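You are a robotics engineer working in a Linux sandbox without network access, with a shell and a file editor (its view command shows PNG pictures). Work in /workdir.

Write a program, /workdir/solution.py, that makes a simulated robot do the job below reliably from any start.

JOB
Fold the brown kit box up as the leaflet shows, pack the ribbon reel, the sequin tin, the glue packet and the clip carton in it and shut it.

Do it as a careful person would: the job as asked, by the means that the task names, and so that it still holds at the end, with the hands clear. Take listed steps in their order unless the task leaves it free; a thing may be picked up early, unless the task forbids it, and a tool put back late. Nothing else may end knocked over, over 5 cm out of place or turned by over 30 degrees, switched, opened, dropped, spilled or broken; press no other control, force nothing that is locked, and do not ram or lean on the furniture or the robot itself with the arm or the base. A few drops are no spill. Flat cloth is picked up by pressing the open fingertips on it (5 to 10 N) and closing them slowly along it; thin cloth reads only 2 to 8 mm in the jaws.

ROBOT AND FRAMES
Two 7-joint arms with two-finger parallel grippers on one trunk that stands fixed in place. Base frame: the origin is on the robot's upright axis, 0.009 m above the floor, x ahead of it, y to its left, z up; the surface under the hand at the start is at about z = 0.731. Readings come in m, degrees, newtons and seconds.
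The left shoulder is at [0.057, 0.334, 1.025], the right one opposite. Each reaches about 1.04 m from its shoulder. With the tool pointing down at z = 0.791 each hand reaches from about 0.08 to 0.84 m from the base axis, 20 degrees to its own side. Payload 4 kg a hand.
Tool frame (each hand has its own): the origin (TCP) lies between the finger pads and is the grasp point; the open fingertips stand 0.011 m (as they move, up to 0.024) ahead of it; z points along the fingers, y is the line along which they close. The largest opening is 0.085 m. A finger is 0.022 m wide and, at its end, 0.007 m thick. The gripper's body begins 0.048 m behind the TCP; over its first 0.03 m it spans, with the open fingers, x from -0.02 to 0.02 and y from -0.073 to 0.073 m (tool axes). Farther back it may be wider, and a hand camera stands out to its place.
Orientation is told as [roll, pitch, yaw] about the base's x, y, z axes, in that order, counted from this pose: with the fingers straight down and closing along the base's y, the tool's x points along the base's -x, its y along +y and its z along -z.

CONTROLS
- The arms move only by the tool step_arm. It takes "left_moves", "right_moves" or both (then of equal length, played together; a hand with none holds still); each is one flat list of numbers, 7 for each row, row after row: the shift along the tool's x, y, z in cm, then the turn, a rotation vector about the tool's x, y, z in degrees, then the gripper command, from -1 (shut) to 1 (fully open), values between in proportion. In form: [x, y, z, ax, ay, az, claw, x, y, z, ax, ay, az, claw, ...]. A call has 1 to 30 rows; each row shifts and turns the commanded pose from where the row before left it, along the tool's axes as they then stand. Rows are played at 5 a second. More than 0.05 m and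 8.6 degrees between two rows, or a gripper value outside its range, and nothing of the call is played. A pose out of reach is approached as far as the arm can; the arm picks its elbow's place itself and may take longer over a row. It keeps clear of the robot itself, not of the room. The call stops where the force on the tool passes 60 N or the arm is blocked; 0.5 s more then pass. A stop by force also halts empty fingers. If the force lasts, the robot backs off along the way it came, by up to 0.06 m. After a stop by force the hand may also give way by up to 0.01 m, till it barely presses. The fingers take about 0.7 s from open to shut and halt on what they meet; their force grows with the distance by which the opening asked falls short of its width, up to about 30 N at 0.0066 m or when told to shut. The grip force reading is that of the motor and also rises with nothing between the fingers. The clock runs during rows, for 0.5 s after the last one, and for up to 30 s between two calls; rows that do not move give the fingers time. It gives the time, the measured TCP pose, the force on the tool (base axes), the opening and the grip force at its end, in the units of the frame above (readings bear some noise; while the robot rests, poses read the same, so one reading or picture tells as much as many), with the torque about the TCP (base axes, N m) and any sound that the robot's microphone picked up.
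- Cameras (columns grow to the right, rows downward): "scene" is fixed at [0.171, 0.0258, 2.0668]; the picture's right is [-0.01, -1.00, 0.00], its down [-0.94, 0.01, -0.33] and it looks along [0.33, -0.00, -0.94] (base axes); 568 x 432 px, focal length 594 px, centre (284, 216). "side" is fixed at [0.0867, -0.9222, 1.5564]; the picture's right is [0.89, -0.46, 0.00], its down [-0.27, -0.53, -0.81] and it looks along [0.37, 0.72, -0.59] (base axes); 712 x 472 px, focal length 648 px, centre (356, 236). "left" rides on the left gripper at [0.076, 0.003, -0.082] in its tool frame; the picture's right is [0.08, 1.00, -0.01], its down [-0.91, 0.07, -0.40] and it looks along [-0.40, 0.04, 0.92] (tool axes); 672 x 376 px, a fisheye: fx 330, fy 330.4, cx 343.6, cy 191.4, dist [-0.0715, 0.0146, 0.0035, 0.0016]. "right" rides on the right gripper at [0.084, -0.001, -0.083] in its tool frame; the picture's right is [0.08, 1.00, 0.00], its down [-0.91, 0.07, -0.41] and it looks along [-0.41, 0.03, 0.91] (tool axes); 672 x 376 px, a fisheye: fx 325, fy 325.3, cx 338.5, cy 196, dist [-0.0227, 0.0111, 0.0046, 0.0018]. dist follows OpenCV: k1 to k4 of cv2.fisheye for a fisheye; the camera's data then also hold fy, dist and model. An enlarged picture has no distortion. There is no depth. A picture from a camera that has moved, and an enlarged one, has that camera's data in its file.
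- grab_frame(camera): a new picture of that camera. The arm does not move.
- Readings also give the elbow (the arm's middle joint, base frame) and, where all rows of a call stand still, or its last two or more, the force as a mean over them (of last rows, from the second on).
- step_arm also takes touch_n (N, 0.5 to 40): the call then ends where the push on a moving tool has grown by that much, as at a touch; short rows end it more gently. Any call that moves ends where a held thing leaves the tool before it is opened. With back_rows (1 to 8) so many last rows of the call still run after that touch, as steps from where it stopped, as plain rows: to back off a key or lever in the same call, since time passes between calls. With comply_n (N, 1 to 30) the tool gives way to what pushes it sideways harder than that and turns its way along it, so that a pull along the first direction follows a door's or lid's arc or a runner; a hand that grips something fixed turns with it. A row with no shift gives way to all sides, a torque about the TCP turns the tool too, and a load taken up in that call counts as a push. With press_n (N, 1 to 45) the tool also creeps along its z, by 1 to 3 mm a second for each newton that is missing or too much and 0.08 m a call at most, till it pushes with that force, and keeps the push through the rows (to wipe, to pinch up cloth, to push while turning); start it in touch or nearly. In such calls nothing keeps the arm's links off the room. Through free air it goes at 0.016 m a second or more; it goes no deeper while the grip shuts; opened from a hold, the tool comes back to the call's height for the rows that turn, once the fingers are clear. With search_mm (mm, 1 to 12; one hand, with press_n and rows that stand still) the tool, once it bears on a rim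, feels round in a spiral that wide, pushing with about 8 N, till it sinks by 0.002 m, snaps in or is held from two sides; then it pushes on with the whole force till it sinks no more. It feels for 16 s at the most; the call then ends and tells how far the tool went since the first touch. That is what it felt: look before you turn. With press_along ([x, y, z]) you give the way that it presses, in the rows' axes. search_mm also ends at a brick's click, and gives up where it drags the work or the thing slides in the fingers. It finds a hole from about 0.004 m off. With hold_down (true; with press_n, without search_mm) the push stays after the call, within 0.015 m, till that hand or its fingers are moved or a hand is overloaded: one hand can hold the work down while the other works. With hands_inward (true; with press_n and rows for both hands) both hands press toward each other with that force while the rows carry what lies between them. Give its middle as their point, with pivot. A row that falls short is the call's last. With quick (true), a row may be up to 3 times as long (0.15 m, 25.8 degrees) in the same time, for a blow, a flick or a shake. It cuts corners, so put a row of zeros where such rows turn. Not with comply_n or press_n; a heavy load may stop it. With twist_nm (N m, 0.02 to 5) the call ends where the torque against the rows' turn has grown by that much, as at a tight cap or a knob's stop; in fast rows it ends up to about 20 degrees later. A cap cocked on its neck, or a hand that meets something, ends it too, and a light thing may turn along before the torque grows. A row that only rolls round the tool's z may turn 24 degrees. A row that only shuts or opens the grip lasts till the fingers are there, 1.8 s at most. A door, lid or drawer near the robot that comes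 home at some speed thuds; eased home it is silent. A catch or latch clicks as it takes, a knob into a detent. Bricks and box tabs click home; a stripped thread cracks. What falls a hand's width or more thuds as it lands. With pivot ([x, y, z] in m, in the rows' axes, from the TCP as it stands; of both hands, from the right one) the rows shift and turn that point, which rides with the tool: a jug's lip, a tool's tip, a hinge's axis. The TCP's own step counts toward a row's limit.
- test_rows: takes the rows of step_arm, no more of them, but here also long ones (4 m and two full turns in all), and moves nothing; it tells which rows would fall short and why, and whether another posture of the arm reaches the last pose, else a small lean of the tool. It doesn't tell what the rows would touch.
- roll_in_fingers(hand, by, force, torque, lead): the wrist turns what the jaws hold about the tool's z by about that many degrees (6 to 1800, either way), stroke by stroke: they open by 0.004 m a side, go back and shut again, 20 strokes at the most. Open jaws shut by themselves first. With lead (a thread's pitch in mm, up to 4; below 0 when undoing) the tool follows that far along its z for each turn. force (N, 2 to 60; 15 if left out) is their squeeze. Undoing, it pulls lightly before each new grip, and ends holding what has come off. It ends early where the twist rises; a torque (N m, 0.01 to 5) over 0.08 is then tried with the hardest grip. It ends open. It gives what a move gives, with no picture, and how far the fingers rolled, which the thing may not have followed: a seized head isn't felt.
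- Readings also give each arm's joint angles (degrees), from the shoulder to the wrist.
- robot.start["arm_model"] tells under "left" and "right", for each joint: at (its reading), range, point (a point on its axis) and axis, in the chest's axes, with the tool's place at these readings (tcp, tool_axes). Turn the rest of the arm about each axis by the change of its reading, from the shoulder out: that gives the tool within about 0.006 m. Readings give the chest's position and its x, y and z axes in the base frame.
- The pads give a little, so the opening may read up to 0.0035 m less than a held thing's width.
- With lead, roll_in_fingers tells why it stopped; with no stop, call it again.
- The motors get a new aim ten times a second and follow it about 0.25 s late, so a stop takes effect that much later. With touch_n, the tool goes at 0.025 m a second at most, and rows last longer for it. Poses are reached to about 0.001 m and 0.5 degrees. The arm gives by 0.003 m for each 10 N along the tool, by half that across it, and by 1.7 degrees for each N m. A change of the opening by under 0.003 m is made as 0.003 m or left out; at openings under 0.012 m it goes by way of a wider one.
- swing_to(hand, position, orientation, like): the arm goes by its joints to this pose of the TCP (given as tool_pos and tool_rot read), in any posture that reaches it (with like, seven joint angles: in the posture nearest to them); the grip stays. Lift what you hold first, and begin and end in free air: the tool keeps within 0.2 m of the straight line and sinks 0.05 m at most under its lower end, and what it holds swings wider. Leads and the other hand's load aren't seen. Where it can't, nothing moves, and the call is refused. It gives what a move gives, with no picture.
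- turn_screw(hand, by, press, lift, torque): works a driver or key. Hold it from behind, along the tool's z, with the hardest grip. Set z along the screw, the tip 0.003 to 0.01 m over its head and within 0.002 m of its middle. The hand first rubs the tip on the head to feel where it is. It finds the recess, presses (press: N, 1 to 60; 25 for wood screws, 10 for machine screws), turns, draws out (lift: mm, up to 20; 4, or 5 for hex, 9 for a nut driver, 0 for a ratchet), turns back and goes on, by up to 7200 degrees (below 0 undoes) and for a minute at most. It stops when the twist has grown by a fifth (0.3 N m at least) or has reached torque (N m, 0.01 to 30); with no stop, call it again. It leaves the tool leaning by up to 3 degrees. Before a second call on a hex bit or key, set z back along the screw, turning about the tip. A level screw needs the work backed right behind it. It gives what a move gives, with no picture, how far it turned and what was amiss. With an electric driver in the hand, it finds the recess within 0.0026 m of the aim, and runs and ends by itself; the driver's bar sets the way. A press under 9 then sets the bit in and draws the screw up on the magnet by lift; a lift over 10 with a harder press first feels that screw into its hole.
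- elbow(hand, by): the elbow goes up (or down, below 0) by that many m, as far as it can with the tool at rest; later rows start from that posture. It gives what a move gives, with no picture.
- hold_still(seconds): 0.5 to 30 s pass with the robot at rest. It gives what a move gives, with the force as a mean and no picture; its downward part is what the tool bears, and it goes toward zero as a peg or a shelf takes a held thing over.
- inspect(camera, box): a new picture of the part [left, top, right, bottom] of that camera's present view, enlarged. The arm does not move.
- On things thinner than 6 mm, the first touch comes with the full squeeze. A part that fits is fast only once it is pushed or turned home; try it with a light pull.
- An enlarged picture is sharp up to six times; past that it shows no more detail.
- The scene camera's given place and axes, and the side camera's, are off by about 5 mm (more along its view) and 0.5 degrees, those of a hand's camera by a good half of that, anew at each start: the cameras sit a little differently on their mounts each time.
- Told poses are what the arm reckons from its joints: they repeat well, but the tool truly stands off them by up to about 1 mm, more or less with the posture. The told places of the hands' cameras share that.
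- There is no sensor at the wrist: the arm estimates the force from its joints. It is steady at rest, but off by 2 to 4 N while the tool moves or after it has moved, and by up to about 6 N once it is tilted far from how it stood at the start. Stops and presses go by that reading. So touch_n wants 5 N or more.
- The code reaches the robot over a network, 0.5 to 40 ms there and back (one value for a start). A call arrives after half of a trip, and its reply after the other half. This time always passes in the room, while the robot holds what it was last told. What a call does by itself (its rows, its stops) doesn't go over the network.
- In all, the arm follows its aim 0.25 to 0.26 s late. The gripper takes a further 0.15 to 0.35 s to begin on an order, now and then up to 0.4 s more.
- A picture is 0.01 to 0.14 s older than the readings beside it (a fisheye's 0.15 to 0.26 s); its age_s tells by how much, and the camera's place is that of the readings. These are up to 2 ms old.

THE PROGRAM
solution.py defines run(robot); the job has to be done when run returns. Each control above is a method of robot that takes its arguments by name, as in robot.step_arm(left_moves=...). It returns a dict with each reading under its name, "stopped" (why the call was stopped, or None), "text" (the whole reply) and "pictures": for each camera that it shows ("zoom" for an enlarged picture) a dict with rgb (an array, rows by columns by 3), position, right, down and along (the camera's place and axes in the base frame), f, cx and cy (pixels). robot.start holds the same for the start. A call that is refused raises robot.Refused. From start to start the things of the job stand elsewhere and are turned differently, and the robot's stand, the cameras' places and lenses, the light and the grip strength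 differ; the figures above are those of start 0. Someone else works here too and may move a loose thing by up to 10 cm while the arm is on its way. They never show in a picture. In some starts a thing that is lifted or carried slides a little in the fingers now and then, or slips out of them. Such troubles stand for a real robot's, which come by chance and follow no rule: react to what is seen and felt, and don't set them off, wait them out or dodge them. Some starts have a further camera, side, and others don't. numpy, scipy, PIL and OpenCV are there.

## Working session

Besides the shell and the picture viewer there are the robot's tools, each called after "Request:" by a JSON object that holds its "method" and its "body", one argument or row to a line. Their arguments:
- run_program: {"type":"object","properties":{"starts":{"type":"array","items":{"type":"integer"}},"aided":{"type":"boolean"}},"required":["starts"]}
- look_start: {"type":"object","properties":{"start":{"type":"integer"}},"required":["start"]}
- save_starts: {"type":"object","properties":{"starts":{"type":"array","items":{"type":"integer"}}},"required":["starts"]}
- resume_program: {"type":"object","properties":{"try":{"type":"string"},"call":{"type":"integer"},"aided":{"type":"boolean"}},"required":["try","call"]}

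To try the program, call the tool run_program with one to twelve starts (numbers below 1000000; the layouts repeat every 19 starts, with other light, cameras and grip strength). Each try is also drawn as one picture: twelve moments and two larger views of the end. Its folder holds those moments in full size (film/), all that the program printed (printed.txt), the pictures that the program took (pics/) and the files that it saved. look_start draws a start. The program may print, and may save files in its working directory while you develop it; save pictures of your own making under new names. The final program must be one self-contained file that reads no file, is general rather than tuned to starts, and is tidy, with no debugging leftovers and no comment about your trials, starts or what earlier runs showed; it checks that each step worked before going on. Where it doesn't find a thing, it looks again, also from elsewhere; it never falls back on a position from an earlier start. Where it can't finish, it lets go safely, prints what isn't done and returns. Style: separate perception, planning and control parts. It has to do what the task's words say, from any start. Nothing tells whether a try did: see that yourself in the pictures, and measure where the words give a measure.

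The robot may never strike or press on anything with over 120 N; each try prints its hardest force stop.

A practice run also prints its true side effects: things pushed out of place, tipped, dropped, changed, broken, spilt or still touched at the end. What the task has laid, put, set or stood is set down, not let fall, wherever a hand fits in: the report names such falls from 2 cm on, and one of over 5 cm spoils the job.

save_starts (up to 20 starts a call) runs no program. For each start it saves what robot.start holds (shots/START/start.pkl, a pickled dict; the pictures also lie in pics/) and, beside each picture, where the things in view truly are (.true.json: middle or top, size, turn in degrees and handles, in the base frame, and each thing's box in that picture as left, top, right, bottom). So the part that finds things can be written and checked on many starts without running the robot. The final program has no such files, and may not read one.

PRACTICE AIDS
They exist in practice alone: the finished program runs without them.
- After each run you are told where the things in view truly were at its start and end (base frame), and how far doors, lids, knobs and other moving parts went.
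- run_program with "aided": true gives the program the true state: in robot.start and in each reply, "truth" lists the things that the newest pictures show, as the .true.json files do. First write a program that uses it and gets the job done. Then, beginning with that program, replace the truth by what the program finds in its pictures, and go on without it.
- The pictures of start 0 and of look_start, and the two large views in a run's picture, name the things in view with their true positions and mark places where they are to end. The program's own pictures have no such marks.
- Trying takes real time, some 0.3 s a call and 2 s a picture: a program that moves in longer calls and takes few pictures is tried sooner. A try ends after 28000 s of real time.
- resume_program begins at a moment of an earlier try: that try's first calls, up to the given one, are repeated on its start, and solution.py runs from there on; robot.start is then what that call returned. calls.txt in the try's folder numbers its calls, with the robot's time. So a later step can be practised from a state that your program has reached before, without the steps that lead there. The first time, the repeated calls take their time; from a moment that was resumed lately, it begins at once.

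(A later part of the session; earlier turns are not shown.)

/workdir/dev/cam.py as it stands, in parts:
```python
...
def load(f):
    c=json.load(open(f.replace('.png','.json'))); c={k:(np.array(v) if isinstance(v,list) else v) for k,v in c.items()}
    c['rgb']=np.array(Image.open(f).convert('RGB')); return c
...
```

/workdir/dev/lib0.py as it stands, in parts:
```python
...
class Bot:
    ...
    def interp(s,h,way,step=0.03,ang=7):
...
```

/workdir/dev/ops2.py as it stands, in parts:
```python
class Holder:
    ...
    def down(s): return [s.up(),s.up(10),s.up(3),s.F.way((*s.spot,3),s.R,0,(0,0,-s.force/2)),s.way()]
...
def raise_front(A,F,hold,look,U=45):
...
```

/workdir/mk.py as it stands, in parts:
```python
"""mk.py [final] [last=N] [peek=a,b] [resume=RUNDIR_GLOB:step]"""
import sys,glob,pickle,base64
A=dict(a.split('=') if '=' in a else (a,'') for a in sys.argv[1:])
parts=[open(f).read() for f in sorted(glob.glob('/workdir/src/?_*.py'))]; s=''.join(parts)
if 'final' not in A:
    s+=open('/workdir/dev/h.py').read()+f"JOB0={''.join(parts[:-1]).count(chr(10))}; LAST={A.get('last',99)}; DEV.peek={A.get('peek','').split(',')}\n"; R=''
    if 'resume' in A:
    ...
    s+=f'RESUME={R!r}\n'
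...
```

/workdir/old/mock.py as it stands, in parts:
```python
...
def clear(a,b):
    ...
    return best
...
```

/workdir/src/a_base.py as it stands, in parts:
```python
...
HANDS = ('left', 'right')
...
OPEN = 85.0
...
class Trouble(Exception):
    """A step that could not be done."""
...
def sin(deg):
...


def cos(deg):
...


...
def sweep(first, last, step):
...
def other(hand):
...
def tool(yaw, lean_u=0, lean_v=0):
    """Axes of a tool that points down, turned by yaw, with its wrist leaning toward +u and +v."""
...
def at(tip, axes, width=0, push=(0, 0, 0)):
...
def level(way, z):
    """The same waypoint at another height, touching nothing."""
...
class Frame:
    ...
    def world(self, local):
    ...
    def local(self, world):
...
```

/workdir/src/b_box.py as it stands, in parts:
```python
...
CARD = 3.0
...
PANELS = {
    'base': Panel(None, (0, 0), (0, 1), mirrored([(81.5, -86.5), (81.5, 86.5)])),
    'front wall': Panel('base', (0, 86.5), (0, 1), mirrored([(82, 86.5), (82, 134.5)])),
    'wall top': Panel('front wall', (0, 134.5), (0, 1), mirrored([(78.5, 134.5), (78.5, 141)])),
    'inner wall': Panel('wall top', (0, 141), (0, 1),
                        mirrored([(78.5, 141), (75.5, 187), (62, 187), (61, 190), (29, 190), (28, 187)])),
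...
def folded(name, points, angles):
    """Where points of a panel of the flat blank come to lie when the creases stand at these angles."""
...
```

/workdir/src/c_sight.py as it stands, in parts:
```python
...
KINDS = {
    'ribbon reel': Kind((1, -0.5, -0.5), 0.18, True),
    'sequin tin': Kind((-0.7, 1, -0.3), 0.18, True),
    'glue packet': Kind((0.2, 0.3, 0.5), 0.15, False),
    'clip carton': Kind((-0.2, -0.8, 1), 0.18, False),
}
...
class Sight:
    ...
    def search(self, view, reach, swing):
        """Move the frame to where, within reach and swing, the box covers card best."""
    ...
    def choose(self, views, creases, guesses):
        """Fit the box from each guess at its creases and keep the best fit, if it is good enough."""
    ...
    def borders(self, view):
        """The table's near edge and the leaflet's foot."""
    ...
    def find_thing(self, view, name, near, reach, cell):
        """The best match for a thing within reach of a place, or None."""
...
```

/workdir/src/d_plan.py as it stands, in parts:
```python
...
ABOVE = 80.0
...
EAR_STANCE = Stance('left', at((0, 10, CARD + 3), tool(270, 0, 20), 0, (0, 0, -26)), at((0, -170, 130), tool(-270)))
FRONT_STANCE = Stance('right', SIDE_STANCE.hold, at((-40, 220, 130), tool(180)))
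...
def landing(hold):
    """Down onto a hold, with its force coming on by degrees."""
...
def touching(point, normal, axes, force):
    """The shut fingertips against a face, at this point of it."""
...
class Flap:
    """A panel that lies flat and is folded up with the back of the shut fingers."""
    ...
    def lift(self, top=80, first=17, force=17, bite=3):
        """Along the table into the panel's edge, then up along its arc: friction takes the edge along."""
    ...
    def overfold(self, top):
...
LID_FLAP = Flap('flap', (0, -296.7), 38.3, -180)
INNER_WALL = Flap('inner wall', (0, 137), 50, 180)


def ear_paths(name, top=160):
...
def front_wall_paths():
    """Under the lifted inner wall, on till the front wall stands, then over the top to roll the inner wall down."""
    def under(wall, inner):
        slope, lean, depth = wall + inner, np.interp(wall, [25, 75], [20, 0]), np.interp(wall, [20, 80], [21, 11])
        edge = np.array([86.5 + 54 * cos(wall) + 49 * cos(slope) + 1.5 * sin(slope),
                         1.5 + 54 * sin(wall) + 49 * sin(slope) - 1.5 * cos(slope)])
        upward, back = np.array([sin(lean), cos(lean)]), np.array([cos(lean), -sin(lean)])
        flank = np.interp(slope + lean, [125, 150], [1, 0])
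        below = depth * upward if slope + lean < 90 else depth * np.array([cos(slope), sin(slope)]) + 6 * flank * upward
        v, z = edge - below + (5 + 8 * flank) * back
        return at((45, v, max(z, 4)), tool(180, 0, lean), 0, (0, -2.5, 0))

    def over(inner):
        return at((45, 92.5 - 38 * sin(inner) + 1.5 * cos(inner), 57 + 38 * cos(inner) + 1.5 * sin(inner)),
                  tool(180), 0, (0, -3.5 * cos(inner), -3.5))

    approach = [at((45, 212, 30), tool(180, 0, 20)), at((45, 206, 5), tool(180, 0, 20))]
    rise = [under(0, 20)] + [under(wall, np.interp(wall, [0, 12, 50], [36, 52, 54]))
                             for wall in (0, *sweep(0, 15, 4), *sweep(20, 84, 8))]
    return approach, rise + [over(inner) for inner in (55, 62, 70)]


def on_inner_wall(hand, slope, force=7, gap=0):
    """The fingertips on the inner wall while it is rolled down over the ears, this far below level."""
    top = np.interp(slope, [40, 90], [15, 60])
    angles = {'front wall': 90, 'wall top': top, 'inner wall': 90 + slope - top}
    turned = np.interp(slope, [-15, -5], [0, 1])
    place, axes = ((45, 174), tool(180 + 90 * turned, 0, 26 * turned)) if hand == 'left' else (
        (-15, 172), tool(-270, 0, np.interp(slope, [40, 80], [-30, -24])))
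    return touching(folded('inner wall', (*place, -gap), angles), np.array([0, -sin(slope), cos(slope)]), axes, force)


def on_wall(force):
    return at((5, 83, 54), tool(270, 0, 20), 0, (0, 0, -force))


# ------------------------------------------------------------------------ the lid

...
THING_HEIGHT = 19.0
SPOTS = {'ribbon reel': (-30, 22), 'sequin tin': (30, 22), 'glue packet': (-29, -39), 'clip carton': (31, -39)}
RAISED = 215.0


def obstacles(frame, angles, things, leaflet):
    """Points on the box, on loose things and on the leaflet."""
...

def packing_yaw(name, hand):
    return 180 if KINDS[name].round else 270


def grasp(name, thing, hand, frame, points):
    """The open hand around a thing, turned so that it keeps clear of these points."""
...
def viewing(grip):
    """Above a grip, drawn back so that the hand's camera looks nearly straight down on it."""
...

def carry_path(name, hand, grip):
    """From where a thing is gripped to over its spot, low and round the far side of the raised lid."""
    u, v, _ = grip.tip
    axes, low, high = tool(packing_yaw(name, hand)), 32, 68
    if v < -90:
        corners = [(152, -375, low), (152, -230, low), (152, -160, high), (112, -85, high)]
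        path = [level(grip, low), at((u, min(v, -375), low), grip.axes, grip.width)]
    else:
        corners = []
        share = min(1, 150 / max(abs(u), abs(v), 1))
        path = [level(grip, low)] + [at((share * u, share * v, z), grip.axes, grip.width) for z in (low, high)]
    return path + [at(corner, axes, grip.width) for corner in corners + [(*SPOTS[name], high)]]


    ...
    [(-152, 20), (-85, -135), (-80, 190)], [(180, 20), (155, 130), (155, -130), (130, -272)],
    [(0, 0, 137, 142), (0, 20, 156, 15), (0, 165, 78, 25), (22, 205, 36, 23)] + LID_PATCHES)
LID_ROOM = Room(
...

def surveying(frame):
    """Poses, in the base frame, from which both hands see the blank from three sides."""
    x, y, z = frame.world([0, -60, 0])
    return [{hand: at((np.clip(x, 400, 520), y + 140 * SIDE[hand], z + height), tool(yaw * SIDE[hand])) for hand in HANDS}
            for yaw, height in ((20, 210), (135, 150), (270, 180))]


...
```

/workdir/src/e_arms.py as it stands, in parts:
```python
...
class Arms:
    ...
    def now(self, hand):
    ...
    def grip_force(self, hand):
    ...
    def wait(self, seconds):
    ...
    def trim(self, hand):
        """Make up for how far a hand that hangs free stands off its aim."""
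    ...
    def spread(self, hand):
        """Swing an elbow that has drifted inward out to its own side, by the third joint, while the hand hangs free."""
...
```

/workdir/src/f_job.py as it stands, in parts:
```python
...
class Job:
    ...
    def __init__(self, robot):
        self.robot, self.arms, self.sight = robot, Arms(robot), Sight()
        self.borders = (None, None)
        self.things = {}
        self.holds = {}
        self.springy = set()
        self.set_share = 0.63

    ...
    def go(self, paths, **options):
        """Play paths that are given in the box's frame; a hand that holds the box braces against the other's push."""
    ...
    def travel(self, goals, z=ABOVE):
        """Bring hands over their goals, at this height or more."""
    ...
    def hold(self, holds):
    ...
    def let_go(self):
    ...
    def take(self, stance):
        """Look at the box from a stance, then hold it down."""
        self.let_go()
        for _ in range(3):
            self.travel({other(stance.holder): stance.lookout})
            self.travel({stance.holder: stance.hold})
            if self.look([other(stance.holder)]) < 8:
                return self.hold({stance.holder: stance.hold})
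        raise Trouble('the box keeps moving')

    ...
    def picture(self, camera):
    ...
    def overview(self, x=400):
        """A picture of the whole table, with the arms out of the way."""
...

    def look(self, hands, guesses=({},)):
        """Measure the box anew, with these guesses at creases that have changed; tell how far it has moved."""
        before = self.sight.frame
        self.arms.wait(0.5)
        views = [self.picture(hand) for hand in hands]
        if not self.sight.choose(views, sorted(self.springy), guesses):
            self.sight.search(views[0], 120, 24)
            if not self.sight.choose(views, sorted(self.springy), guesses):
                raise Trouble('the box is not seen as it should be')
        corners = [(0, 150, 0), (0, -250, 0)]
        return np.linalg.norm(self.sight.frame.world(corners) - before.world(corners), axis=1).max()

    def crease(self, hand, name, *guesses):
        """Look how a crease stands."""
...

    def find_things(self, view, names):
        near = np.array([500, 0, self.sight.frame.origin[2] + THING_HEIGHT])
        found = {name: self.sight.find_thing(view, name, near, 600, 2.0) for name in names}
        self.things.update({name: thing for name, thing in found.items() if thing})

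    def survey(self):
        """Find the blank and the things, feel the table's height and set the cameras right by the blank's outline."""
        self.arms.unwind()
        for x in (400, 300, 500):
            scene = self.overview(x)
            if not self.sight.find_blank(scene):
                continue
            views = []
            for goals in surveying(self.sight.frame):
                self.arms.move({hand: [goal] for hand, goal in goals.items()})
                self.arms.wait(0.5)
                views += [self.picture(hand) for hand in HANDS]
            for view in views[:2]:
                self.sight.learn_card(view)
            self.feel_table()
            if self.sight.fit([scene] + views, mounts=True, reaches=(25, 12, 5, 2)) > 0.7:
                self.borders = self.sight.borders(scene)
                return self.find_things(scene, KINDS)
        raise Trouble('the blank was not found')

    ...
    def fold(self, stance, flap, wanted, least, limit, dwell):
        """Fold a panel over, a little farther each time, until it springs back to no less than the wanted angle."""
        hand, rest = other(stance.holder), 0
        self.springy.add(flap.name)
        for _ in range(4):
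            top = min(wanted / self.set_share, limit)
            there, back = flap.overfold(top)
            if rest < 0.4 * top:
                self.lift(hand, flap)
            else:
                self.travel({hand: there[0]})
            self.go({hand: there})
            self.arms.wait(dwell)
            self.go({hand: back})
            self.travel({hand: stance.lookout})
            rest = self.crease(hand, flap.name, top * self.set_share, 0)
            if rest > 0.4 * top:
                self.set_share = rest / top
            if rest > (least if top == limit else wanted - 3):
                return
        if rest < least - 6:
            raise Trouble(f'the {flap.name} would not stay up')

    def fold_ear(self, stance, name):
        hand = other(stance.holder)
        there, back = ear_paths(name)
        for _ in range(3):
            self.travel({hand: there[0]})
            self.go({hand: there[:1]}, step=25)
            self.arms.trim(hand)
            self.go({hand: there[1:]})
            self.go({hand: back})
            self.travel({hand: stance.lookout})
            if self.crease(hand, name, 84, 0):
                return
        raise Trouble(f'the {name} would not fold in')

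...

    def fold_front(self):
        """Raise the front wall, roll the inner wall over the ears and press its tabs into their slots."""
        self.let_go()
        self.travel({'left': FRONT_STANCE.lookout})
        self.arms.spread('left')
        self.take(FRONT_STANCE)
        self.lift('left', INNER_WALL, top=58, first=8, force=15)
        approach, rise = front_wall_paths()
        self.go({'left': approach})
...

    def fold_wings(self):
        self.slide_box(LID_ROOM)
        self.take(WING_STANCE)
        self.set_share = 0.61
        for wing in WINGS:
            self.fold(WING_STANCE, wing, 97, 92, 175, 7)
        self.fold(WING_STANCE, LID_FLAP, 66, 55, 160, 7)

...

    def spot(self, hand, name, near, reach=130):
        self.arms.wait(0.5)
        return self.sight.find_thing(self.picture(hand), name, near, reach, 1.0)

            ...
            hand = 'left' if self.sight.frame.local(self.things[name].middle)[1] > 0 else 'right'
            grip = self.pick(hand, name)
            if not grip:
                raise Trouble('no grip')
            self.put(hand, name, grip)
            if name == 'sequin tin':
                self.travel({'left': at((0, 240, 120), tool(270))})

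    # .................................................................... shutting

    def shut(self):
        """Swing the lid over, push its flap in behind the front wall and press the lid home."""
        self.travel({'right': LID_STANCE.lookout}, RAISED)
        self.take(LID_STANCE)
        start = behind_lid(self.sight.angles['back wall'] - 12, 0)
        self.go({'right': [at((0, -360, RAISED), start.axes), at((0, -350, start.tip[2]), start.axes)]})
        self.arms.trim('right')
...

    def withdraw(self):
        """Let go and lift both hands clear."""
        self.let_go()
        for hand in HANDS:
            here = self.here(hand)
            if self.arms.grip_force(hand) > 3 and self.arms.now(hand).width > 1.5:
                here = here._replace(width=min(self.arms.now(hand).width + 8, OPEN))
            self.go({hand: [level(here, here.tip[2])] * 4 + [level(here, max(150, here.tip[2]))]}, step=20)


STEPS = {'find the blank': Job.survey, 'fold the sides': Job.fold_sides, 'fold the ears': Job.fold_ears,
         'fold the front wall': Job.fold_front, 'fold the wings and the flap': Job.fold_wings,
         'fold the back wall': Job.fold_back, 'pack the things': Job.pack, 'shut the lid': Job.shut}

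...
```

```bash
cd /workdir && python3 - <<'E'
p='src/d_plan.py'; s=open(p).read()
a=s.index('def on_inner_wall'); b=s.index('# ------------------------------------------------------------------------ the lid')
s=s[:a]+'''def on_inner_wall(hand, slope, force=7, gap=0, wall=89):
    """The fingertips on the inner wall while it is rolled down over the ears, this far below level."""
    top, turned = np.interp(slope, [40, 90], [15, 60]), np.interp(slope, [-15, -5], [0, 1])
    place, axes = {'left': ((50, 174), tool(180 + 90 * turned, 0, 26 * turned)), 'right': ((-22, 172), tool(-270, 0, -30))}[hand]
    point = folded('inner wall', (*place, -gap), dict(zip(FRONT, (wall, top, 180 + slope - wall - top))))
    return touching(point, np.array([0, -sin(slope), cos(slope)]), axes, force)


def on_wall(force, lean=20):
    """The fingertips across the top of the front wall."""
    return at((0, 81 + lean / 5, 51 + lean / 6), tool(270, 0, lean), 0, (0, 0, -force))


'''+s[b:]
s=s.replace("at((45, v, max(z, 4))","at((50, v, max(z, 4))").replace("at((45, 92.5","at((50, 92.5").replace("at((45, 212","at((50, 212").replace("at((45, 206","at((50, 206").replace("(22, 205, 36, 23)","(25, 205, 38, 23)")
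s=s.replace("INNER_WALL = Flap('inner wall', (0, 137), 50, 180)\n","INNER_WALL = Flap('inner wall', (0, 137), 50, 180)\nFRONT = ('front wall', 'wall top', 'inner wall')\n")
s=s.replace('''def packing_yaw(name, hand):
    return 180 if KINDS[name].round else 270


''','')
s=s.replace("def carry_path(name, hand, grip):","def carry_path(name, grip):").replace("tool(packing_yaw(name, hand)), 32, 68","tool(180 if KINDS[name].round else 270), 32, 68")
s=s.replace("RAISED = 215.0\n","RAISED = 215.0\nASIDE = {'left': at((0, 250, RAISED), tool(180)), 'right': at((-40, -280, RAISED), tool(-180))}\n")
open(p,'w').write(s)

p='src/f_job.py'; s=open(p).read()
a=s.index("    def fold_front(self):"); b=s.index("    def fold_wings")
s=s[:a]+'''    def raise_front(self):
        """Stand the front wall up; the left fingers end on top of the inner wall."""
        self.take(FRONT_STANCE)
        self.springy.add('inner wall')
        for _ in range(4):
            if self.sight.angles['inner wall'] > 12:
                break
            self.lift('left', INNER_WALL, top=58, first=8, force=15)
            self.travel({'left': FRONT_STANCE.lookout})
            self.crease('left', 'inner wall', 22, 0)
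        else:
            raise Trouble('the inner wall would not lift')
        wall, slope = self.sight.angles['front wall'], sum(self.sight.angles[name] for name in FRONT) - 180
        approach, rise = front_wall_paths() if slope < -50 else sprung_wall_paths(wall, slope)
        self.travel({'left': approach[0]})
        self.go({'left': approach})
        self.arms.trim('left')
        self.go({'left': rise})

    def tuck_inner_wall(self):
        """The left fingers press the inner wall past the ears, the right ones roll it home, the left press its tabs in."""
        self.go({'left': [on_inner_wall('left', slope) for slope in (*sweep(-15, -5, 1), *sweep(0, 33, 2))]})
        for force in sweep(7, 20, 1):
            self.arms.wait(2)
            if self.here('left').tip[2] < on_inner_wall('left', 22).tip[2]:
                break
            self.go({'left': [on_inner_wall('left', 33, force)]})
        else:
            raise Trouble('the ears would not give way to the inner wall')
        self.go({'left': [on_inner_wall('left', 31)]})
        self.let_go()
        self.go({'right': [on_inner_wall('right', 30, 0, 30)]})
        self.go({'right': [on_inner_wall('right', 30, 0, 6), on_inner_wall('right', 33)]}, step=6)
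        self.go({'left': [on_inner_wall('left', 30, 0, 6)]}, step=4)
        self.go({'left': [level(on_wall(0)._replace(tip=(40, 90)), ABOVE)]})
        self.hold({'left': on_wall(18)})
        self.go({'right': [on_inner_wall('right', slope) for slope in sweep(36, 90, 3)] + [on_inner_wall('right', 90, 12)]})
        self.holds = {}
        self.go({'left': [on_wall(force) for force in (25, 35, 40, 40, 40)],
                 'right': [on_inner_wall('right', 90, force) for force in (12, 11, 10, 8, 6)]})
        self.go({'right': [on_inner_wall('right', 90, 0), on_inner_wall('right', 50, 0, 40), EAR_STANCE.lookout]})

    def fold_front(self):
        """Raise the front wall, roll the inner wall over the ears and press its tabs into their slots."""
        locked = {name: 90 for name in PANELS if re.search('side|front|top|inner', name)}
        sprung = [dict(zip(FRONT, angles)) for angles in ((50, 35, 70), (50, 3, 55), (0, 0, 22))]
        for _ in range(3):
            self.arms.heard = ''
            if self.sight.angles['front wall'] < 80:
                self.raise_front()
                self.tuck_inner_wall()
            else:
                self.travel({'left': on_wall(0, -4)})
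            self.go({'left': [on_wall(40, -4)]}, step=6)
            self.arms.wait(6)
            home = 'click' in self.arms.heard or self.here('left').tip[2] < 52.5
            self.go({'left': landing(on_wall(40, -4))[::-1] + [at((0, 40, 130), tool(270))]})
            self.springy |= {'front wall', 'inner wall'}
            self.look(HANDS, [locked] + sprung)
            if home and self.sight.angles['front wall'] > 80:
                self.springy = set()
                return self.sight.angles.update(locked)
        raise Trouble('the tabs did not click home')

'''+s[b:]
s=s.replace('''    def fold_wings(self):
''','''    def fold_wings(self):
        self.take_stock()
''')
s=s.replace('''            self.travel({stance.holder: stance.hold})
''','''            self.travel({stance.holder: stance.hold}, 110)
            self.arms.spread('left')
''')
s=s.replace('''            self.go({hand: there[1:]})
            self.go({hand: back})''','''            self.go({hand: there[1:]})
            self.arms.wait(2)
            self.go({hand: back})''')
s=s.replace('''        for _ in range(3):
            self.travel({hand: there[0]})
            self.go({hand: there[:1]}, step=25)''','''        for _ in range(4):
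            if self.sight.angles[name]:
                return
            self.travel({hand: there[0]})
            self.go({hand: there[:1]}, step=25)''').replace('''            if self.crease(hand, name, 84, 0):
                return
''','''            self.crease(hand, name, 84, 0)
''')
a=s.index("        hand, rest = other(stance.holder), 0"); b=s.index("    def fold_ear")
s=s[:a]+'''        hand, rest, top = other(stance.holder), self.sight.angles[flap.name], limit
        self.springy.add(flap.name)
        for _ in range(3):
            if rest > (least if top == limit else wanted - 3):
                return
            top = min(wanted / self.set_share, limit)
            there, back = flap.overfold(top)
            if rest < 0.4 * top:
                self.lift(hand, flap)
            else:
                self.travel({hand: there[0]})
            self.go({hand: there})
            self.arms.wait(dwell)
            self.go({hand: back})
            self.travel({hand: stance.lookout})
            rest = self.crease(hand, flap.name, top * self.set_share, 0)
            if rest > 0.4 * top:
                self.set_share = rest / top
        if rest < least - 6:
            raise Trouble(f'the {flap.name} would not stay up')

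'''+s[b:]
a=s.index("    def find_things"); b=s.index("    def survey")
s=s[:a]+'''    def find_things(self, view):
        """Note where the things that are still to be packed lie in a picture of the whole table."""
        near = np.array([500, 0, self.sight.frame.origin[2] + THING_HEIGHT])
        found = {name: self.sight.find_thing(view, name, near, 600, 2.0) for name in KINDS if name not in self.packed}
        self.things.update({name: thing for name, thing in found.items() if thing})

    def take_stock(self):
        """See from above whether the box and the things still are where they were."""
        scene, before = self.overview(), (self.sight.frame, dict(self.sight.angles))
        if self.measure([scene]) < 8:
            self.sight.frame, self.sight.angles = before
        self.find_things(scene)

'''+s[b:]
s=s.replace("return self.find_things(scene, KINDS)","return self.find_things(scene)").replace("        self.holds = {}\n        self.springy","        self.packed = set()\n        self.holds = {}\n        self.springy",1)
a=s.index("    def look(self"); b=s.index("        if not self.sight.choose(views")
s=s[:a]+'''    def look(self, hands, guesses=({},)):
        self.arms.wait(0.5)
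        return self.measure([self.picture(hand) for hand in hands], guesses)

    def measure(self, views, guesses=({},)):
        """Measure the box anew, with these guesses at creases that have changed; tell how far it has moved."""
        before = self.sight.frame
'''+s[b:]
a=s.index("    def spot(self"); b=s.index("    # .................................................................... shutting")
s=s[:a]+'''    def spot(self, hand, name, near, reach=160):
        """Look for a thing with a hand's camera and note where it is."""
        self.arms.wait(0.5)
        thing = self.sight.find_thing(self.picture(hand), name, near, reach, 1.0)
        if thing:
            self.things[name] = thing
        return thing

    def seek(self, name):
        """Look for a lost thing from above, then with the hands' cameras beside the box and in it."""
        self.things.pop(name, None)
        self.take_stock()
        for hand, v in (('left', 260), ('right', -420), ('left', 0)):
            if name not in self.things:
                self.travel({hand: at((-60, v, RAISED), tool(180))}, RAISED)
                self.spot(hand, name, self.sight.frame.world([0, v, THING_HEIGHT]), 260)
        if name not in self.things:
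            raise Trouble(f'the {name} was not found')

    def grasp(self, hand, name):
        others = [thing for key, thing in self.things.items() if key != name]
        return grasp(name, self.things[name], hand, self.sight.frame,
                     obstacles(self.sight.frame, self.sight.angles, others, self.borders[1]))

    def pick(self, hand, name):
        """Take a thing between the fingers; gives the grip, or None."""
        self.travel({other(hand): ASIDE[other(hand)]}, RAISED)
        self.travel({hand: viewing(self.grasp(hand, name))}, RAISED)
        for _ in range(3):
            self.go({hand: [viewing(self.grasp(hand, name))]})
            thing = self.spot(hand, name, self.things[name].middle)
            if not thing:
                return None
            grip = self.grasp(hand, name)
            self.go({hand: [level(grip, 80), level(grip, 40)]})
            self.arms.trim(hand)
            again = self.spot(hand, name, thing.middle)
            if again and np.linalg.norm(again.middle - thing.middle) < 9 and not self.go({hand: [grip]}, step=5, touch_n=7):
                for width in thing.width + 1.5 - 3.2 * np.arange(6):
                    self.go({hand: [grip._replace(width=width)] * 4})
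                    if self.arms.grip_force(hand) > 5:
                        return grip._replace(width=width)
            self.go({hand: [level(grip, ABOVE)]}, step=20)
        return None

    def set_down(self, hand, way, floor):
        """Lower what a hand holds till it stands, let go of it and rise."""
        self.go({hand: [level(way, floor + 3.5)]}, step=4, touch_n=7)
        self.carrier = None
        loose = level(way, self.here(hand).tip[2])._replace(width=min(self.arms.now(hand).width + 8, OPEN))
        self.go({hand: [loose] * 4})
        self.go({hand: [level(loose, max(100, loose.tip[2] + 30))]}, step=20)

    def put(self, hand, name, grip):
        """Carry a thing to its spot in the box; tell whether it is then seen there."""
        path = carry_path(name, grip)
        self.carrier = hand
        try:
            self.go({hand: path}, step=25, carrying=True)
            self.look(HANDS)
            self.go({hand: [path[-1], level(path[-1], 34)]}, step=20, carrying=True)
        except Slip:
            self.carrier = None
            return False
        self.arms.trim(hand)
        self.set_down(hand, path[-1], CARD)
        self.go({hand: [viewing(path[-1])]})
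        place = self.sight.frame.world([*SPOTS[name], CARD + THING_HEIGHT])
        thing = self.spot(hand, name, place)
        return thing is not None and np.linalg.norm(thing.middle - place) < 13

    def pack(self):
        self.take_stock()
        for name in KINDS:
            for attempt in range(5):
                if name in self.packed:
                    break
                if attempt or name not in self.things:
                    self.seek(name)
                hand = 'left' if self.sight.frame.local(self.things[name].middle)[1] > -90 else 'right'
                grip = self.pick(hand, name)
                if grip and self.put(hand, name, grip):
                    self.packed.add(name)
            if name not in self.packed:
                raise Trouble(f'the {name} could not be put in the box')

'''+s[b:]
s=s.replace("        self.holds = {}\n        self.springy","        self.carrier = None\n        self.holds = {}\n        self.springy",1)
a=s.index("    def withdraw"); b=s.index("STEPS = ")
s=s[:a]+'''    def withdraw(self):
        """Set down what is carried, let go of the box and lift both hands clear."""
        if self.carrier:
            self.set_down(self.carrier, self.here(self.carrier), 0)
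        self.holds = {}
        for hand in HANDS:
            here = self.here(hand)
            if self.arms.now(hand).width > here.width + 1.5:
                here = here._replace(width=min(here.width + 30, OPEN))
            self.go({hand: [level(here, here.tip[2])] * 4 + [level(here, max(RAISED, here.tip[2]))]}, step=20)


'''+s[b:]
open(p,'w').write(s)

p='src/d_plan.py'; s=open(p).read()
s=s.replace('''def on_wall(force''','''def sprung_wall_paths(wall, slope):
    """Onto an inner wall that has sprung back from being rolled, and on till it has drawn the front wall upright."""
    slope = min(slope, -15)
    return ([on_inner_wall('left', slope, 0, 10, wall)],
            [on_inner_wall('left', slope, wall=wall) for wall, slope in np.linspace((wall, slope), (89, -15), 10)])


def on_wall(force''')
s=s.replace("on till the front wall stands, then over the top to roll the inner wall down.","on till the front wall stands, then onto the inner wall.")
open(p,'w').write(s)
E
python3 dev/mock.py 5 13 2; python3 - <<'E'
import pickle,numpy as np
L=pickle.load(open('/workdir/dev/lay.pkl','rb'))
print([[round(np.hypot(I[n]['centre'][0]*1000-57,abs(I[n]['centre'][1]*1000-334*(1 if n in('ribbon reel','sequin tin') else -1)))) for n in I if n in('ribbon reel','sequin tin','glue packet','clip carton')] for k,(t,B,I) in L.items()])
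E
```

```text
start 5
  tuck_inner_wall:243 fold_front:261 6.0 link1 link1 3 reach 522..528
  tuck_inner_wall:244 fold_front:261 6.0 link1 link1 0 reach 622..622
  tuck_inner_wall:247 fold_front:261 6.5 finger link1 18 reach 525..578
  tuck_inner_wall:249 fold_front:261 6.5 finger link1 0 reach 541..578
  tuck_inner_wall:251 fold_front:261 6.5 finger link1 0 reach 502..541
The box is folded, packed and shut.
  calls 410 time 575 pictures 83
start 13
  tuck_inner_wall:243 fold_front:261 6.0 link1 link1 3 reach 334..338
  tuck_inner_wall:244 fold_front:261 6.0 link1 link1 0 reach 540..540
  tuck_inner_wall:247 fold_front:261 6.5 finger link1 18 reach 334..493
  tuck_inner_wall:249 fold_front:261 6.5 finger link1 0 reach 348..493
  tuck_inner_wall:251 fold_front:261 6.5 finger link1 0 reach 315..354
The box is folded, packed and shut.
  calls 417 time 583 pictures 83
start 2
  tuck_inner_wall:243 fold_front:261 6.0 link1 link1 4 reach 500..507
  tuck_inner_wall:244 fold_front:261 6.0 link1 link1 0 reach 537..537
  tuck_inner_wall:247 fold_front:261 6.5 finger link1 18 reach 497..520
  tuck_inner_wall:249 fold_front:261 6.5 finger link1 0 reach 497..520
  tuck_inner_wall:251 fold_front:261 6.5 finger link1 0 reach 479..520
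The box is folded, packed and shut.
  calls 416 time 574 pictures 83
[[381, 475, 344, 440], [337, 453, 390, 536], [532, 592, 394, 533], [449, 513, 453, 626], [321, 419, 382, 464], [351, 449, 292, 398], [414, 547, 483, 604], [346, 486, 385, 488], [455, 560, 428, 592], [381, 475, 344, 440], [337, 453, 390, 536], [396, 559, 350, 460], [414, 549, 481, 550], [532, 592, 394, 533], [451, 556, 380, 546], [321, 462, 376, 441], [449, 513, 453, 626], [428, 555, 377, 460], [321, 419, 382, 464], [429, 532, 474, 636], [467, 553, 467, 555], [351, 449, 292, 398], [414, 547, 484, 604], [357, 466, 348, 477], [436, 538, 500, 661], [320, 461, 339, 436], [346, 486, 385, 488]]
```

```bash
cd /workdir && python3 mk.py peek=tuck_inner_wall,fold_front,fold_back,shut
```

```text
(no output)
```

Request:
{"method": "run_program", "body": {
  "starts": [2,5,13,7],
  "aided": true
}}

```text
start 2: the program ran to its end; ended at 398 s after 267 calls; force stops 0; side effects: none; picture: runs/053_start2/film.png
truly, at the start (base frame, m): brown kit box middle [0.464, 0.129, 0.75], turned 139.0 degrees; ribbon reel middle [0.392, 0.374, 0.757], turned -100.0 degrees; brown kit box inside top [0.463, 0.127, 0.751], turned 139.0 degrees; sequin tin middle [0.503, 0.413, 0.758], turned -72.0 degrees; glue packet middle [0.439, -0.256, 0.758], turned -85.0 degrees; clip carton middle [0.59, -0.278, 0.757], turned -80.0 degrees; brown kit box left back ear middle [0.472, -0.024, 0.75], turned to 0.0 degrees (shut 90.0, open 0.0); brown kit box left lid wing middle [0.393, -0.1, 0.75], turned to 0.0 degrees (shut 90.0, open 0.0); brown kit box left side middle [0.544, 0.06, 0.75], turned to -0.0 degrees (shut 90.0, open 0.0); brown kit box right front ear middle [0.457, 0.283,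 0.75], turned to -0.0 degrees (shut 90.0, open 0.0); brown kit box inner wall middle [0.572, 0.254, 0.75], turned to 0.0 degrees (shut 90.0, open 0.0); brown kit box back wall middle [0.392, 0.045, 0.75], turned to -0.0 degrees (shut 90.0, open 0.0); brown kit box lid middle [0.323, -0.035, 0.75], turned to -0.0 degrees (shut 90.0, open 0.0); brown kit box wall top middle [0.554, 0.233, 0.75], turned to -0.0 degrees (shut 90.0, open 0.0); brown kit box front wall middle [0.536, 0.213, 0.75], turned to -0.0 degrees (shut 90.0, open 0.0); brown kit box lid flap middle [0.257, -0.112, 0.75], turned to -0.0 degrees (shut 90.0, open 0.0)
truly, at the end (base frame, m): brown kit box middle [0.458, 0.136, 0.75], turned 151.0 degrees; ribbon reel middle [0.392, 0.374, 0.757], turned -100.0 degrees; brown kit box inside top [0.457, 0.134, 0.751], turned 151.0 degrees; sequin tin middle [0.503, 0.413, 0.758], turned -72.0 degrees; glue packet middle [0.439, -0.256, 0.758], turned -85.0 degrees; clip carton middle [0.59, -0.278, 0.757], turned -80.0 degrees; brown kit box inner wall middle [0.507, 0.225, 0.8], turned to 70.5 degrees (shut 90.0, open 0.0); brown kit box wall top middle [0.517, 0.243, 0.785], turned to 39.3 degrees (shut 90.0, open 0.0); brown kit box left front ear middle [0.548, 0.183, 0.777], turned to 86.6 degrees (shut 90.0, open 0.0); brown kit box right front ear middle [0.451, 0.236, 0.777], turned to 87.2 degrees (shut 90.0, open 0.0); brown kit box front wall middle [0.508, 0.227, 0.766], turned to 42.1 degrees (shut 90.0, open 0.0); brown kit box left side middle [0.532, 0.095, 0.774], turned to 82.3 degrees (shut 90.0, open 0.0); brown kit box right back ear middle [0.366, 0.088, 0.776], turned to 84.1 degrees (shut 90.0, open 0.0); brown kit box left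 back ear middle [0.467, 0.032, 0.777], turned to 84.4 degrees (shut 90.0, open 0.0); brown kit box right side middle [0.384, 0.176, 0.774], turned to 84.1 degrees (shut 90.0, open 0.0); brown kit box lid middle [0.353, -0.053, 0.75], turned to -0.0 degrees (shut 90.0, open 0.0)
truly, parts that move: brown kit box left back ear turns from 90 (shut) to 0 (open) degrees: 0 at the start, -7.5 to 150.7 on the way, 84.4 at the end; brown kit box left lid wing turns from 90 (shut) to 0 (open) degrees: 0 at the start, 0 to 0 on the way, 0 at the end; brown kit box left side turns from 90 (shut) to 0 (open) degrees: -0 at the start, -0 to 138.1 on the way, 82.3 at the end; brown kit box right front ear turns from 90 (shut) to 0 (open) degrees: -0 at the start, -13.6 to 155.8 on the way, 87.2 at the end; brown kit box inner wall turns from 90 (shut) to 0 (open) degrees: 0 at the start, 0 to 117.9 on the way, 70.5 at the end; brown kit box back wall turns from 90 (shut) to 0 (open) degrees: -0 at the start, -1.9 to -0 on the way, 0 at the end; brown kit box lid turns from 90 (shut) to 0 (open) degrees: -0 at the start, -0.8 to 0.1 on the way, -0 at the end; brown kit box wall top turns from 90 (shut) to 0 (open) degrees: -0 at the start, -0.1 to 70.2 on the way, 39.3 at the end
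Stopped: the tabs did not click home. Not done: fold the front wall, fold the wings and the flap, fold the back wall, pack the things, shut the lid.

start 5: the program ran to its end; ended at 604 s after 382 calls; force stops 0; side effects: none; picture: runs/053_start5/film.png
truly, at the start (base frame, m): brown kit box middle [0.566, 0.078, 0.733], turned 157.0 degrees; ribbon reel middle [0.589, 0.318, 0.74], turned -81.0 degrees; brown kit box inside top [0.565, 0.077, 0.734], turned 157.0 degrees; sequin tin middle [0.649, 0.34, 0.742], turned -97.0 degrees; glue packet middle [0.446, -0.397, 0.74], turned -134.0 degrees; clip carton middle [0.59, -0.331, 0.74], turned -83.0 degrees; brown kit box right front ear middle [0.513, 0.223, 0.733], turned to -0.0 degrees (shut 90.0, open 0.0); brown kit box right side middle [0.469, 0.12, 0.733], turned to 0.0 degrees (shut 90.0, open 0.0); brown kit box left lid wing middle [0.568, -0.161, 0.733], turned to 0.0 degrees (shut 90.0, open 0.0); brown kit box front wall middle [0.609, 0.18, 0.733], turned to -0.0 degrees (shut 90.0, open 0.0); brown kit box lid middle [0.481, -0.121, 0.733], turned to 0.0 degrees (shut 90.0, open 0.0); brown kit box wall top middle [0.62, 0.205, 0.733], turned to -0.0 degrees (shut 90.0, open 0.0); brown kit box inner wall middle [0.631, 0.23, 0.733], turned to 0.0 degrees (shut 90.0, open 0.0); brown kit box lid flap middle [0.442, -0.214, 0.733], turned to 0.0 degrees (shut 90.0, open 0.0); brown kit box back wall middle [0.523, -0.024, 0.733], turned to -0.0 degrees (shut 90.0, open 0.0); brown kit box left back ear middle [0.62, -0.065, 0.733], turned to 0.0 degrees (shut 90.0, open 0.0)
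truly, at the end (base frame, m): brown kit box middle [0.554, 0.066, 0.733], turned 168.0 degrees; ribbon reel middle [0.527, 0.093, 0.743], turned -46.0 degrees; brown kit box inside top [0.554, 0.064, 0.734], turned 168.0 degrees; sequin tin middle [0.588, 0.08, 0.745], turned -68.0 degrees; glue packet middle [0.517, 0.035, 0.743], turned -102.0 degrees; clip carton middle [0.577, 0.022, 0.743], turned -102.0 degrees; brown kit box lid flap middle [0.502, -0.171, 0.888], turned to 64.0 degrees (shut 90.0, open 0.0); brown kit box right lid wing middle [0.444, -0.09, 0.833], turned to 97.8 degrees (shut 90.0, open 0.0); brown kit box wall top middle [0.572, 0.147, 0.781], turned to 91.5 degrees (shut 90.0, open 0.0); brown kit box lid middle [0.515, -0.115, 0.817], turned to -0.1 degrees (shut 90.0, open 0.0); brown kit box left lid wing middle [0.59, -0.122, 0.833], turned to 95.0 degrees (shut 90.0, open 0.0); brown kit box front wall middle [0.572, 0.151, 0.757], turned to 89.4 degrees (shut 90.0, open 0.0); brown kit box inner wall middle [0.571, 0.144, 0.757], turned to 87.6 degrees (shut 90.0, open 0.0); brown kit box right front ear middle [0.52, 0.158, 0.757], turned to 89.6 degrees (shut 90.0, open 0.0); brown kit box left front ear middle [0.623, 0.136, 0.757], turned to 89.6 degrees (shut 90.0, open 0.0); brown kit box right side middle [0.474, 0.083, 0.757], turned to 89.3 degrees (shut 90.0, open 0.0)
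truly, parts that move: brown kit box right front ear turns from 90 (shut) to 0 (open) degrees: -0 at the start, -12.2 to 154.9 on the way, 89.6 at the end; brown kit box right side turns from 90 (shut) to 0 (open) degrees: 0 at the start, 0 to 140.4 on the way, 89.3 at the end; brown kit box left lid wing turns from 90 (shut) to 0 (open) degrees: 0 at the start, 0 to 160.4 on the way, 95 at the end; brown kit box front wall turns from 90 (shut) to 0 (open) degrees: -0 at the start, -0.1 to 92 on the way, 89.4 at the end; brown kit box lid turns from 90 (shut) to 0 (open) degrees: 0 at the start, -0.1 to 10.4 on the way, -0.1 at the end; brown kit box wall top turns from 90 (shut) to 0 (open) degrees: -0 at the start, -0 to 92.4 on the way, 91.5 at the end; brown kit box inner wall turns from 90 (shut) to 0 (open) degrees: 0 at the start, 0 to 119.2 on the way, 87.6 at the end; brown kit box lid flap turns from 90 (shut) to 0 (open) degrees: 0 at the start, 0 to 109.9 on the way, 64 at the end
Stopped: the box is not seen as it should be. Not done: shut the lid.

start 13: the program ran to its end; ended at 638 s after 417 calls; force stops 0; side effects: none; picture: runs/053_start13/film.png
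truly, at the start (base frame, m): brown kit box middle [0.373, -0.049, 0.748], turned 175.0 degrees; ribbon reel middle [0.38, 0.196, 0.756], turned -91.0 degrees; brown kit box inside top [0.373, -0.05, 0.749], turned 175.0 degrees; sequin tin middle [0.483, 0.193, 0.756], turned -134.0 degrees; glue packet middle [0.317, -0.467, 0.756], turned -84.0 degrees; clip carton middle [0.434, -0.461, 0.755], turned -71.0 degrees; brown kit box front wall middle [0.382, 0.062, 0.748], turned to -0.0 degrees (shut 90.0, open 0.0); brown kit box wall top middle [0.384, 0.089, 0.748], turned to -0.0 degrees (shut 90.0, open 0.0); brown kit box inner wall middle [0.386, 0.116, 0.748], turned to 0.0 degrees (shut 90.0, open 0.0); brown kit box right front ear middle [0.277, 0.072, 0.748], turned to -0.0 degrees (shut 90.0, open 0.0); brown kit box left front ear middle [0.487, 0.055, 0.748], turned to -0.0 degrees (shut 90.0, open 0.0); brown kit box right side middle [0.267, -0.04, 0.748], turned to 0.0 degrees (shut 90.0, open 0.0); brown kit box left side middle [0.478, -0.057, 0.748], turned to 0.0 degrees (shut 90.0, open 0.0); brown kit box left lid wing middle [0.45, -0.275, 0.748], turned to 0.0 degrees (shut 90.0, open 0.0); brown kit box lid flap middle [0.347, -0.365, 0.748], turned to 0.0 degrees (shut 90.0, open 0.0); brown kit box back wall middle [0.364, -0.159, 0.748], turned to -0.0 degrees (shut 90.0, open 0.0)
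truly, at the end (base frame, m): brown kit box inside top [0.464, 0.069, 0.749], turned 165.0 degrees; brown kit box wall top middle [0.486, 0.151, 0.796], turned to 89.0 degrees (shut 90.0, open 0.0); brown kit box back wall middle [0.442, -0.013, 0.772], turned to 89.9 degrees (shut 90.0, open 0.0); brown kit box front wall middle [0.487, 0.154, 0.772], turned to 89.4 degrees (shut 90.0, open 0.0); brown kit box inner wall middle [0.485, 0.147, 0.772], turned to 90.2 degrees (shut 90.0, open 0.0); brown kit box lid middle [0.463, 0.065, 0.793], turned to 92.4 degrees (shut 90.0, open 0.0); brown kit box right lid wing middle [0.392, 0.087, 0.774], turned to 98.7 degrees (shut 90.0, open 0.0); brown kit box left side middle [0.543, 0.049, 0.772], turned to 89.4 degrees (shut 90.0, open 0.0); brown kit box right side middle [0.385, 0.092, 0.772], turned to 89.4 degrees (shut 90.0, open 0.0); tumbler middle [0.5, 0.422, 0.792], turned -113.0 degrees; box leaflet middle [0.685, -0.171, 0.879], turned -107.0 degrees; pen pot middle [0.786, 0.184, 0.795], turned -134.0 degrees; flag middle [0.725, 0.405, 0.765], its own corners [[0.69, 0.332, 0.751], [0.668, 0.431, 0.747], [0.679, 0.496, 0.747], [0.817, 0.363, 0.748]], 36% lying open
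truly, parts that move: brown kit box front wall turns from 90 (shut) to 0 (open) degrees: -0 at the start, -0 to 92 on the way, 89.4 at the end; brown kit box wall top turns from 90 (shut) to 0 (open) degrees: -0 at the start, -0.2 to 90.2 on the way, 89 at the end; brown kit box inner wall turns from 90 (shut) to 0 (open) degrees: 0 at the start, 0 to 119.2 on the way, 90.2 at the end; brown kit box right front ear turns from 90 (shut) to 0 (open) degrees: -0 at the start, -7.9 to 154.7 on the way, 89.6 at the end; brown kit box left front ear turns from 90 (shut) to 0 (open) degrees: -0 at the start, -7.6 to 154.5 on the way, 89.6 at the end; brown kit box right side turns from 90 (shut) to 0 (open) degrees: 0 at the start, 0 to 138.3 on the way, 89.4 at the end; brown kit box left side turns from 90 (shut) to 0 (open) degrees: 0 at the start, 0 to 138.2 on the way, 89.4 at the end; brown kit box left lid wing turns from 90 (shut) to 0 (open) degrees: 0 at the start, 0 to 160.2 on the way, 94.8 at the end
The box is folded, packed and shut.

start 7: the program ran to its end; ended at 350 s after 235 calls; force stops 0; side effects: none; picture: runs/053_start7/film.png
truly, at the start (base frame, m): brown kit box middle [0.478, 0.134, 0.743], turned 170.0 degrees; ribbon reel middle [0.378, 0.349, 0.751], turned -88.0 degrees; brown kit box inside top [0.478, 0.132, 0.744], turned 170.0 degrees; sequin tin middle [0.514, 0.401, 0.751], turned -102.0 degrees; glue packet middle [0.433, -0.349, 0.752], turned -99.0 degrees; clip carton middle [0.496, -0.291, 0.75], turned -112.0 degrees; brown kit box front wall middle [0.497, 0.243, 0.743], turned to -0.0 degrees (shut 90.0, open 0.0); brown kit box wall top middle [0.502, 0.27, 0.743], turned to -0.0 degrees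 (shut 90.0, open 0.0); brown kit box inner wall middle [0.507, 0.296, 0.743], turned to 0.0 degrees (shut 90.0, open 0.0); brown kit box right front ear middle [0.394, 0.263, 0.743], turned to -0.0 degrees (shut 90.0, open 0.0); brown kit box left front ear middle [0.602, 0.226, 0.743], turned to -0.0 degrees (shut 90.0, open 0.0); brown kit box right side middle [0.374, 0.152, 0.743], turned to 0.0 degrees (shut 90.0, open 0.0); brown kit box left side middle [0.582, 0.115, 0.743], turned to 0.0 degrees (shut 90.0, open 0.0); brown kit box lid middle [0.44, -0.079, 0.743], turned to 0.0 degrees (shut 90.0, open 0.0); brown kit box lid flap middle [0.422, -0.179, 0.743], turned to 0.0 degrees (shut 90.0, open 0.0); brown kit box left lid wing middle [0.534, -0.099, 0.743], turned to 0.0 degrees (shut 90.0, open 0.0)
truly, at the end (base frame, m): brown kit box middle [0.468, 0.138, 0.743], turned 167.0 degrees; ribbon reel middle [0.378, 0.349, 0.751], turned -88.0 degrees; brown kit box inside top [0.467, 0.136, 0.744], turned 167.0 degrees; sequin tin middle [0.514, 0.401, 0.751], turned -102.0 degrees; glue packet middle [0.433, -0.349, 0.752], turned -99.0 degrees; clip carton middle [0.496, -0.291, 0.75], turned -112.0 degrees; brown kit box inner wall middle [0.491, 0.237, 0.793], turned to 69.7 degrees (shut 90.0, open 0.0); brown kit box wall top middle [0.496, 0.257, 0.779], turned to 39.4 degrees (shut 90.0, open 0.0); brown kit box left front ear middle [0.542, 0.208, 0.77], turned to 86.8 degrees (shut 90.0, open 0.0); brown kit box right front ear middle [0.434, 0.234, 0.77], turned to 86.3 degrees (shut 90.0, open 0.0); brown kit box front wall middle [0.492, 0.239, 0.759], turned to 43.3 degrees (shut 90.0, open 0.0); brown kit box left side middle [0.55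, 0.118, 0.767], turned to 82.2 degrees (shut 90.0, open 0.0); brown kit box right back ear middle [0.392, 0.068, 0.769], turned to 83.7 degrees (shut 90.0, open 0.0); brown kit box right side middle [0.386, 0.158, 0.767], turned to 84.0 degrees (shut 90.0, open 0.0); brown kit box left back ear middle [0.504, 0.042, 0.77], turned to 85.7 degrees (shut 90.0, open 0.0); brown kit box lid middle [0.417, -0.072, 0.743], turned to 0.0 degrees (shut 90.0, open 0.0)
truly, parts that move: brown kit box front wall turns from 90 (shut) to 0 (open) degrees: -0 at the start, -0.1 to 91.9 on the way, 43.3 at the end; brown kit box wall top turns from 90 (shut) to 0 (open) degrees: -0 at the start, -0 to 69.8 on the way, 39.4 at the end; brown kit box inner wall turns from 90 (shut) to 0 (open) degrees: 0 at the start, 0 to 117.1 on the way, 69.7 at the end; brown kit box right front ear turns from 90 (shut) to 0 (open) degrees: -0 at the start, -13.2 to 153.7 on the way, 86.3 at the end; brown kit box left front ear turns from 90 (shut) to 0 (open) degrees: -0 at the start, -7.1 to 155 on the way, 86.8 at the end; brown kit box right side turns from 90 (shut) to 0 (open) degrees: 0 at the start, 0 to 140.8 on the way, 84 at the end; brown kit box left side turns from 90 (shut) to 0 (open) degrees: 0 at the start, 0 to 137.9 on the way, 82.2 at the end; brown kit box lid turns from 90 (shut) to 0 (open) degrees: 0 at the start, -0.9 to 0.1 on the way, 0 at the end
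Stopped: the tabs did not click home. Not done: fold the front wall, fold the wings and the flap, fold the back wall, pack the things, shut the lid.
```

```bash
cd /workdir
for s in 2 7 5; do echo "-- $s"; grep -E 'tuck_inner_wall:2(4[79]|5)|fold_front' runs/053_start$s/log.txt | head -6 | cut -c1-200; done; grep -E '== [67]|FAILED' -A3 runs/053_start5/log.txt | tail -12 | cut -c1-200; grep -B6 FAILED runs/053_start5/log.txt | cut -c1-200
```

```text
-- 2
#165 tuck_inner_wall:247 |l 1.8,86.2,55.9 f=1,-8,-16 |r -21.6,70.3,25.9 f=3,17,-13 T: B=45 C=116 S+=87 S-=87 box -5.6,5.5,-4.5
#167 tuck_inner_wall:249 |l 1.6,84.1,53.9 f=0,2,-29 |r -22.7,75.1,19.1 T: B=70 C=107 S+=88 S-=88
#169 tuck_inner_wall:251 |r -0,-170,130 T:
#171 fold_front:264 |l 1.7,83.3,52.2 f=0,-5,-32 T: FE+=91 FE-=91
#173 fold_front:265 T:
#175 fold_front:267 |l 1,39,130 T: A=52 B=39 C=70 S+=82 S-=84 FE+=86 FE-=87 box -6.3,3.4,-4.5
-- 7
#133 tuck_inner_wall:247 |l 1.9,87.0,55.4 f=-1,-10,-14 |r -21.9,70.6,25.2 f=2,14,-10 T: B=46 C=115 S+=87 S-=87 box -5.6,5.7,-4.5
#135 tuck_inner_wall:249 |l 1.4,84.5,53.5 f=-2,1,-27 |r -24.4,74.3,18.4 T: B=70 C=107 S+=88 S-=88
#137 tuck_inner_wall:251 |r -1,-170,129 T:
#139 fold_front:264 |l 1.8,83.8,52.5 f=-0,-5,-30 T: FE+=91
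#141 fold_front:265 T:
#143 fold_front:267 |l 0,41,132 T: A=52 B=40 C=70 S+=82 S-=84 FE+=87 FE-=86 box -7.2,1.7,-4.3
-- 5
#152 tuck_inner_wall:247 |l 0.8,82.3,55.1 f=-1,-5,-15 |r -22.4,74.7,20.5 T: B=66 C=114 S+=88 S-=88 box -4.0,5.1,-3.4
#154 tuck_inner_wall:249 |l 0.7,83.0,54.1 f=-2,2,-34 |r -24.4,75.0,18.1 T: B=73 C=106
#156 tuck_inner_wall:251 |r -1,-169,130 T: B=74 C=104
#158 fold_front:264 |l 0.8,81.4,50.3 f=-1,-3,-33 SOUND click, click T: B=90 C=90 S+=89 S-=89 FE+=91 FE-=91
#160 fold_front:265 T: B=92 C=88
#162 fold_front:267 |l -1,39,130 T: A=89 FE+=90 FE-=90
#283 let_go:43 |l -2,10,79
#284 overview:66 |l -244,414,267 |r -26,-603,272
  #285 fit 1.00 552.9,67.5,-12.0  K=40 W+=95 F=64 W-=98
--
== 7 shut the lid call 374 t=591
#375 shut:403 |r -40,-281,220 T:
#378 take:51 |l -0,92,109
  #380 fit 0.33 551.9,64.4,-12.3 err -2.0,-1.1,-0.0 K=89 W+=97 F=61(-3) W-=84(-14)
--
FAILED Trouble('the box is not seen as it should be') 
#381 withdraw:443 |l 95,222,215
== end t=604
  #373 right clip carton: 576.0,21.8,77.8,55.7,36.7 err -1.0,-0.2,-0.2,-0.3,0.7
== 7 shut the lid call 374 t=591
#375 shut:403 |r -40,-281,220 T:
#378 take:51 |l -0,92,109
  #380 fit 0.33 551.9,64.4,-12.3 err -2.0,-1.1,-0.0 K=89 W+=97 F=61(-3) W-=84(-14)
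  #380 fit 0.11 464.3,-42.6,-8.2 err -89.6,-108.1,4.1 K=56 W+=99 F=62(-2) W-=98
FAILED Trouble('the box is not seen as it should be') 
```

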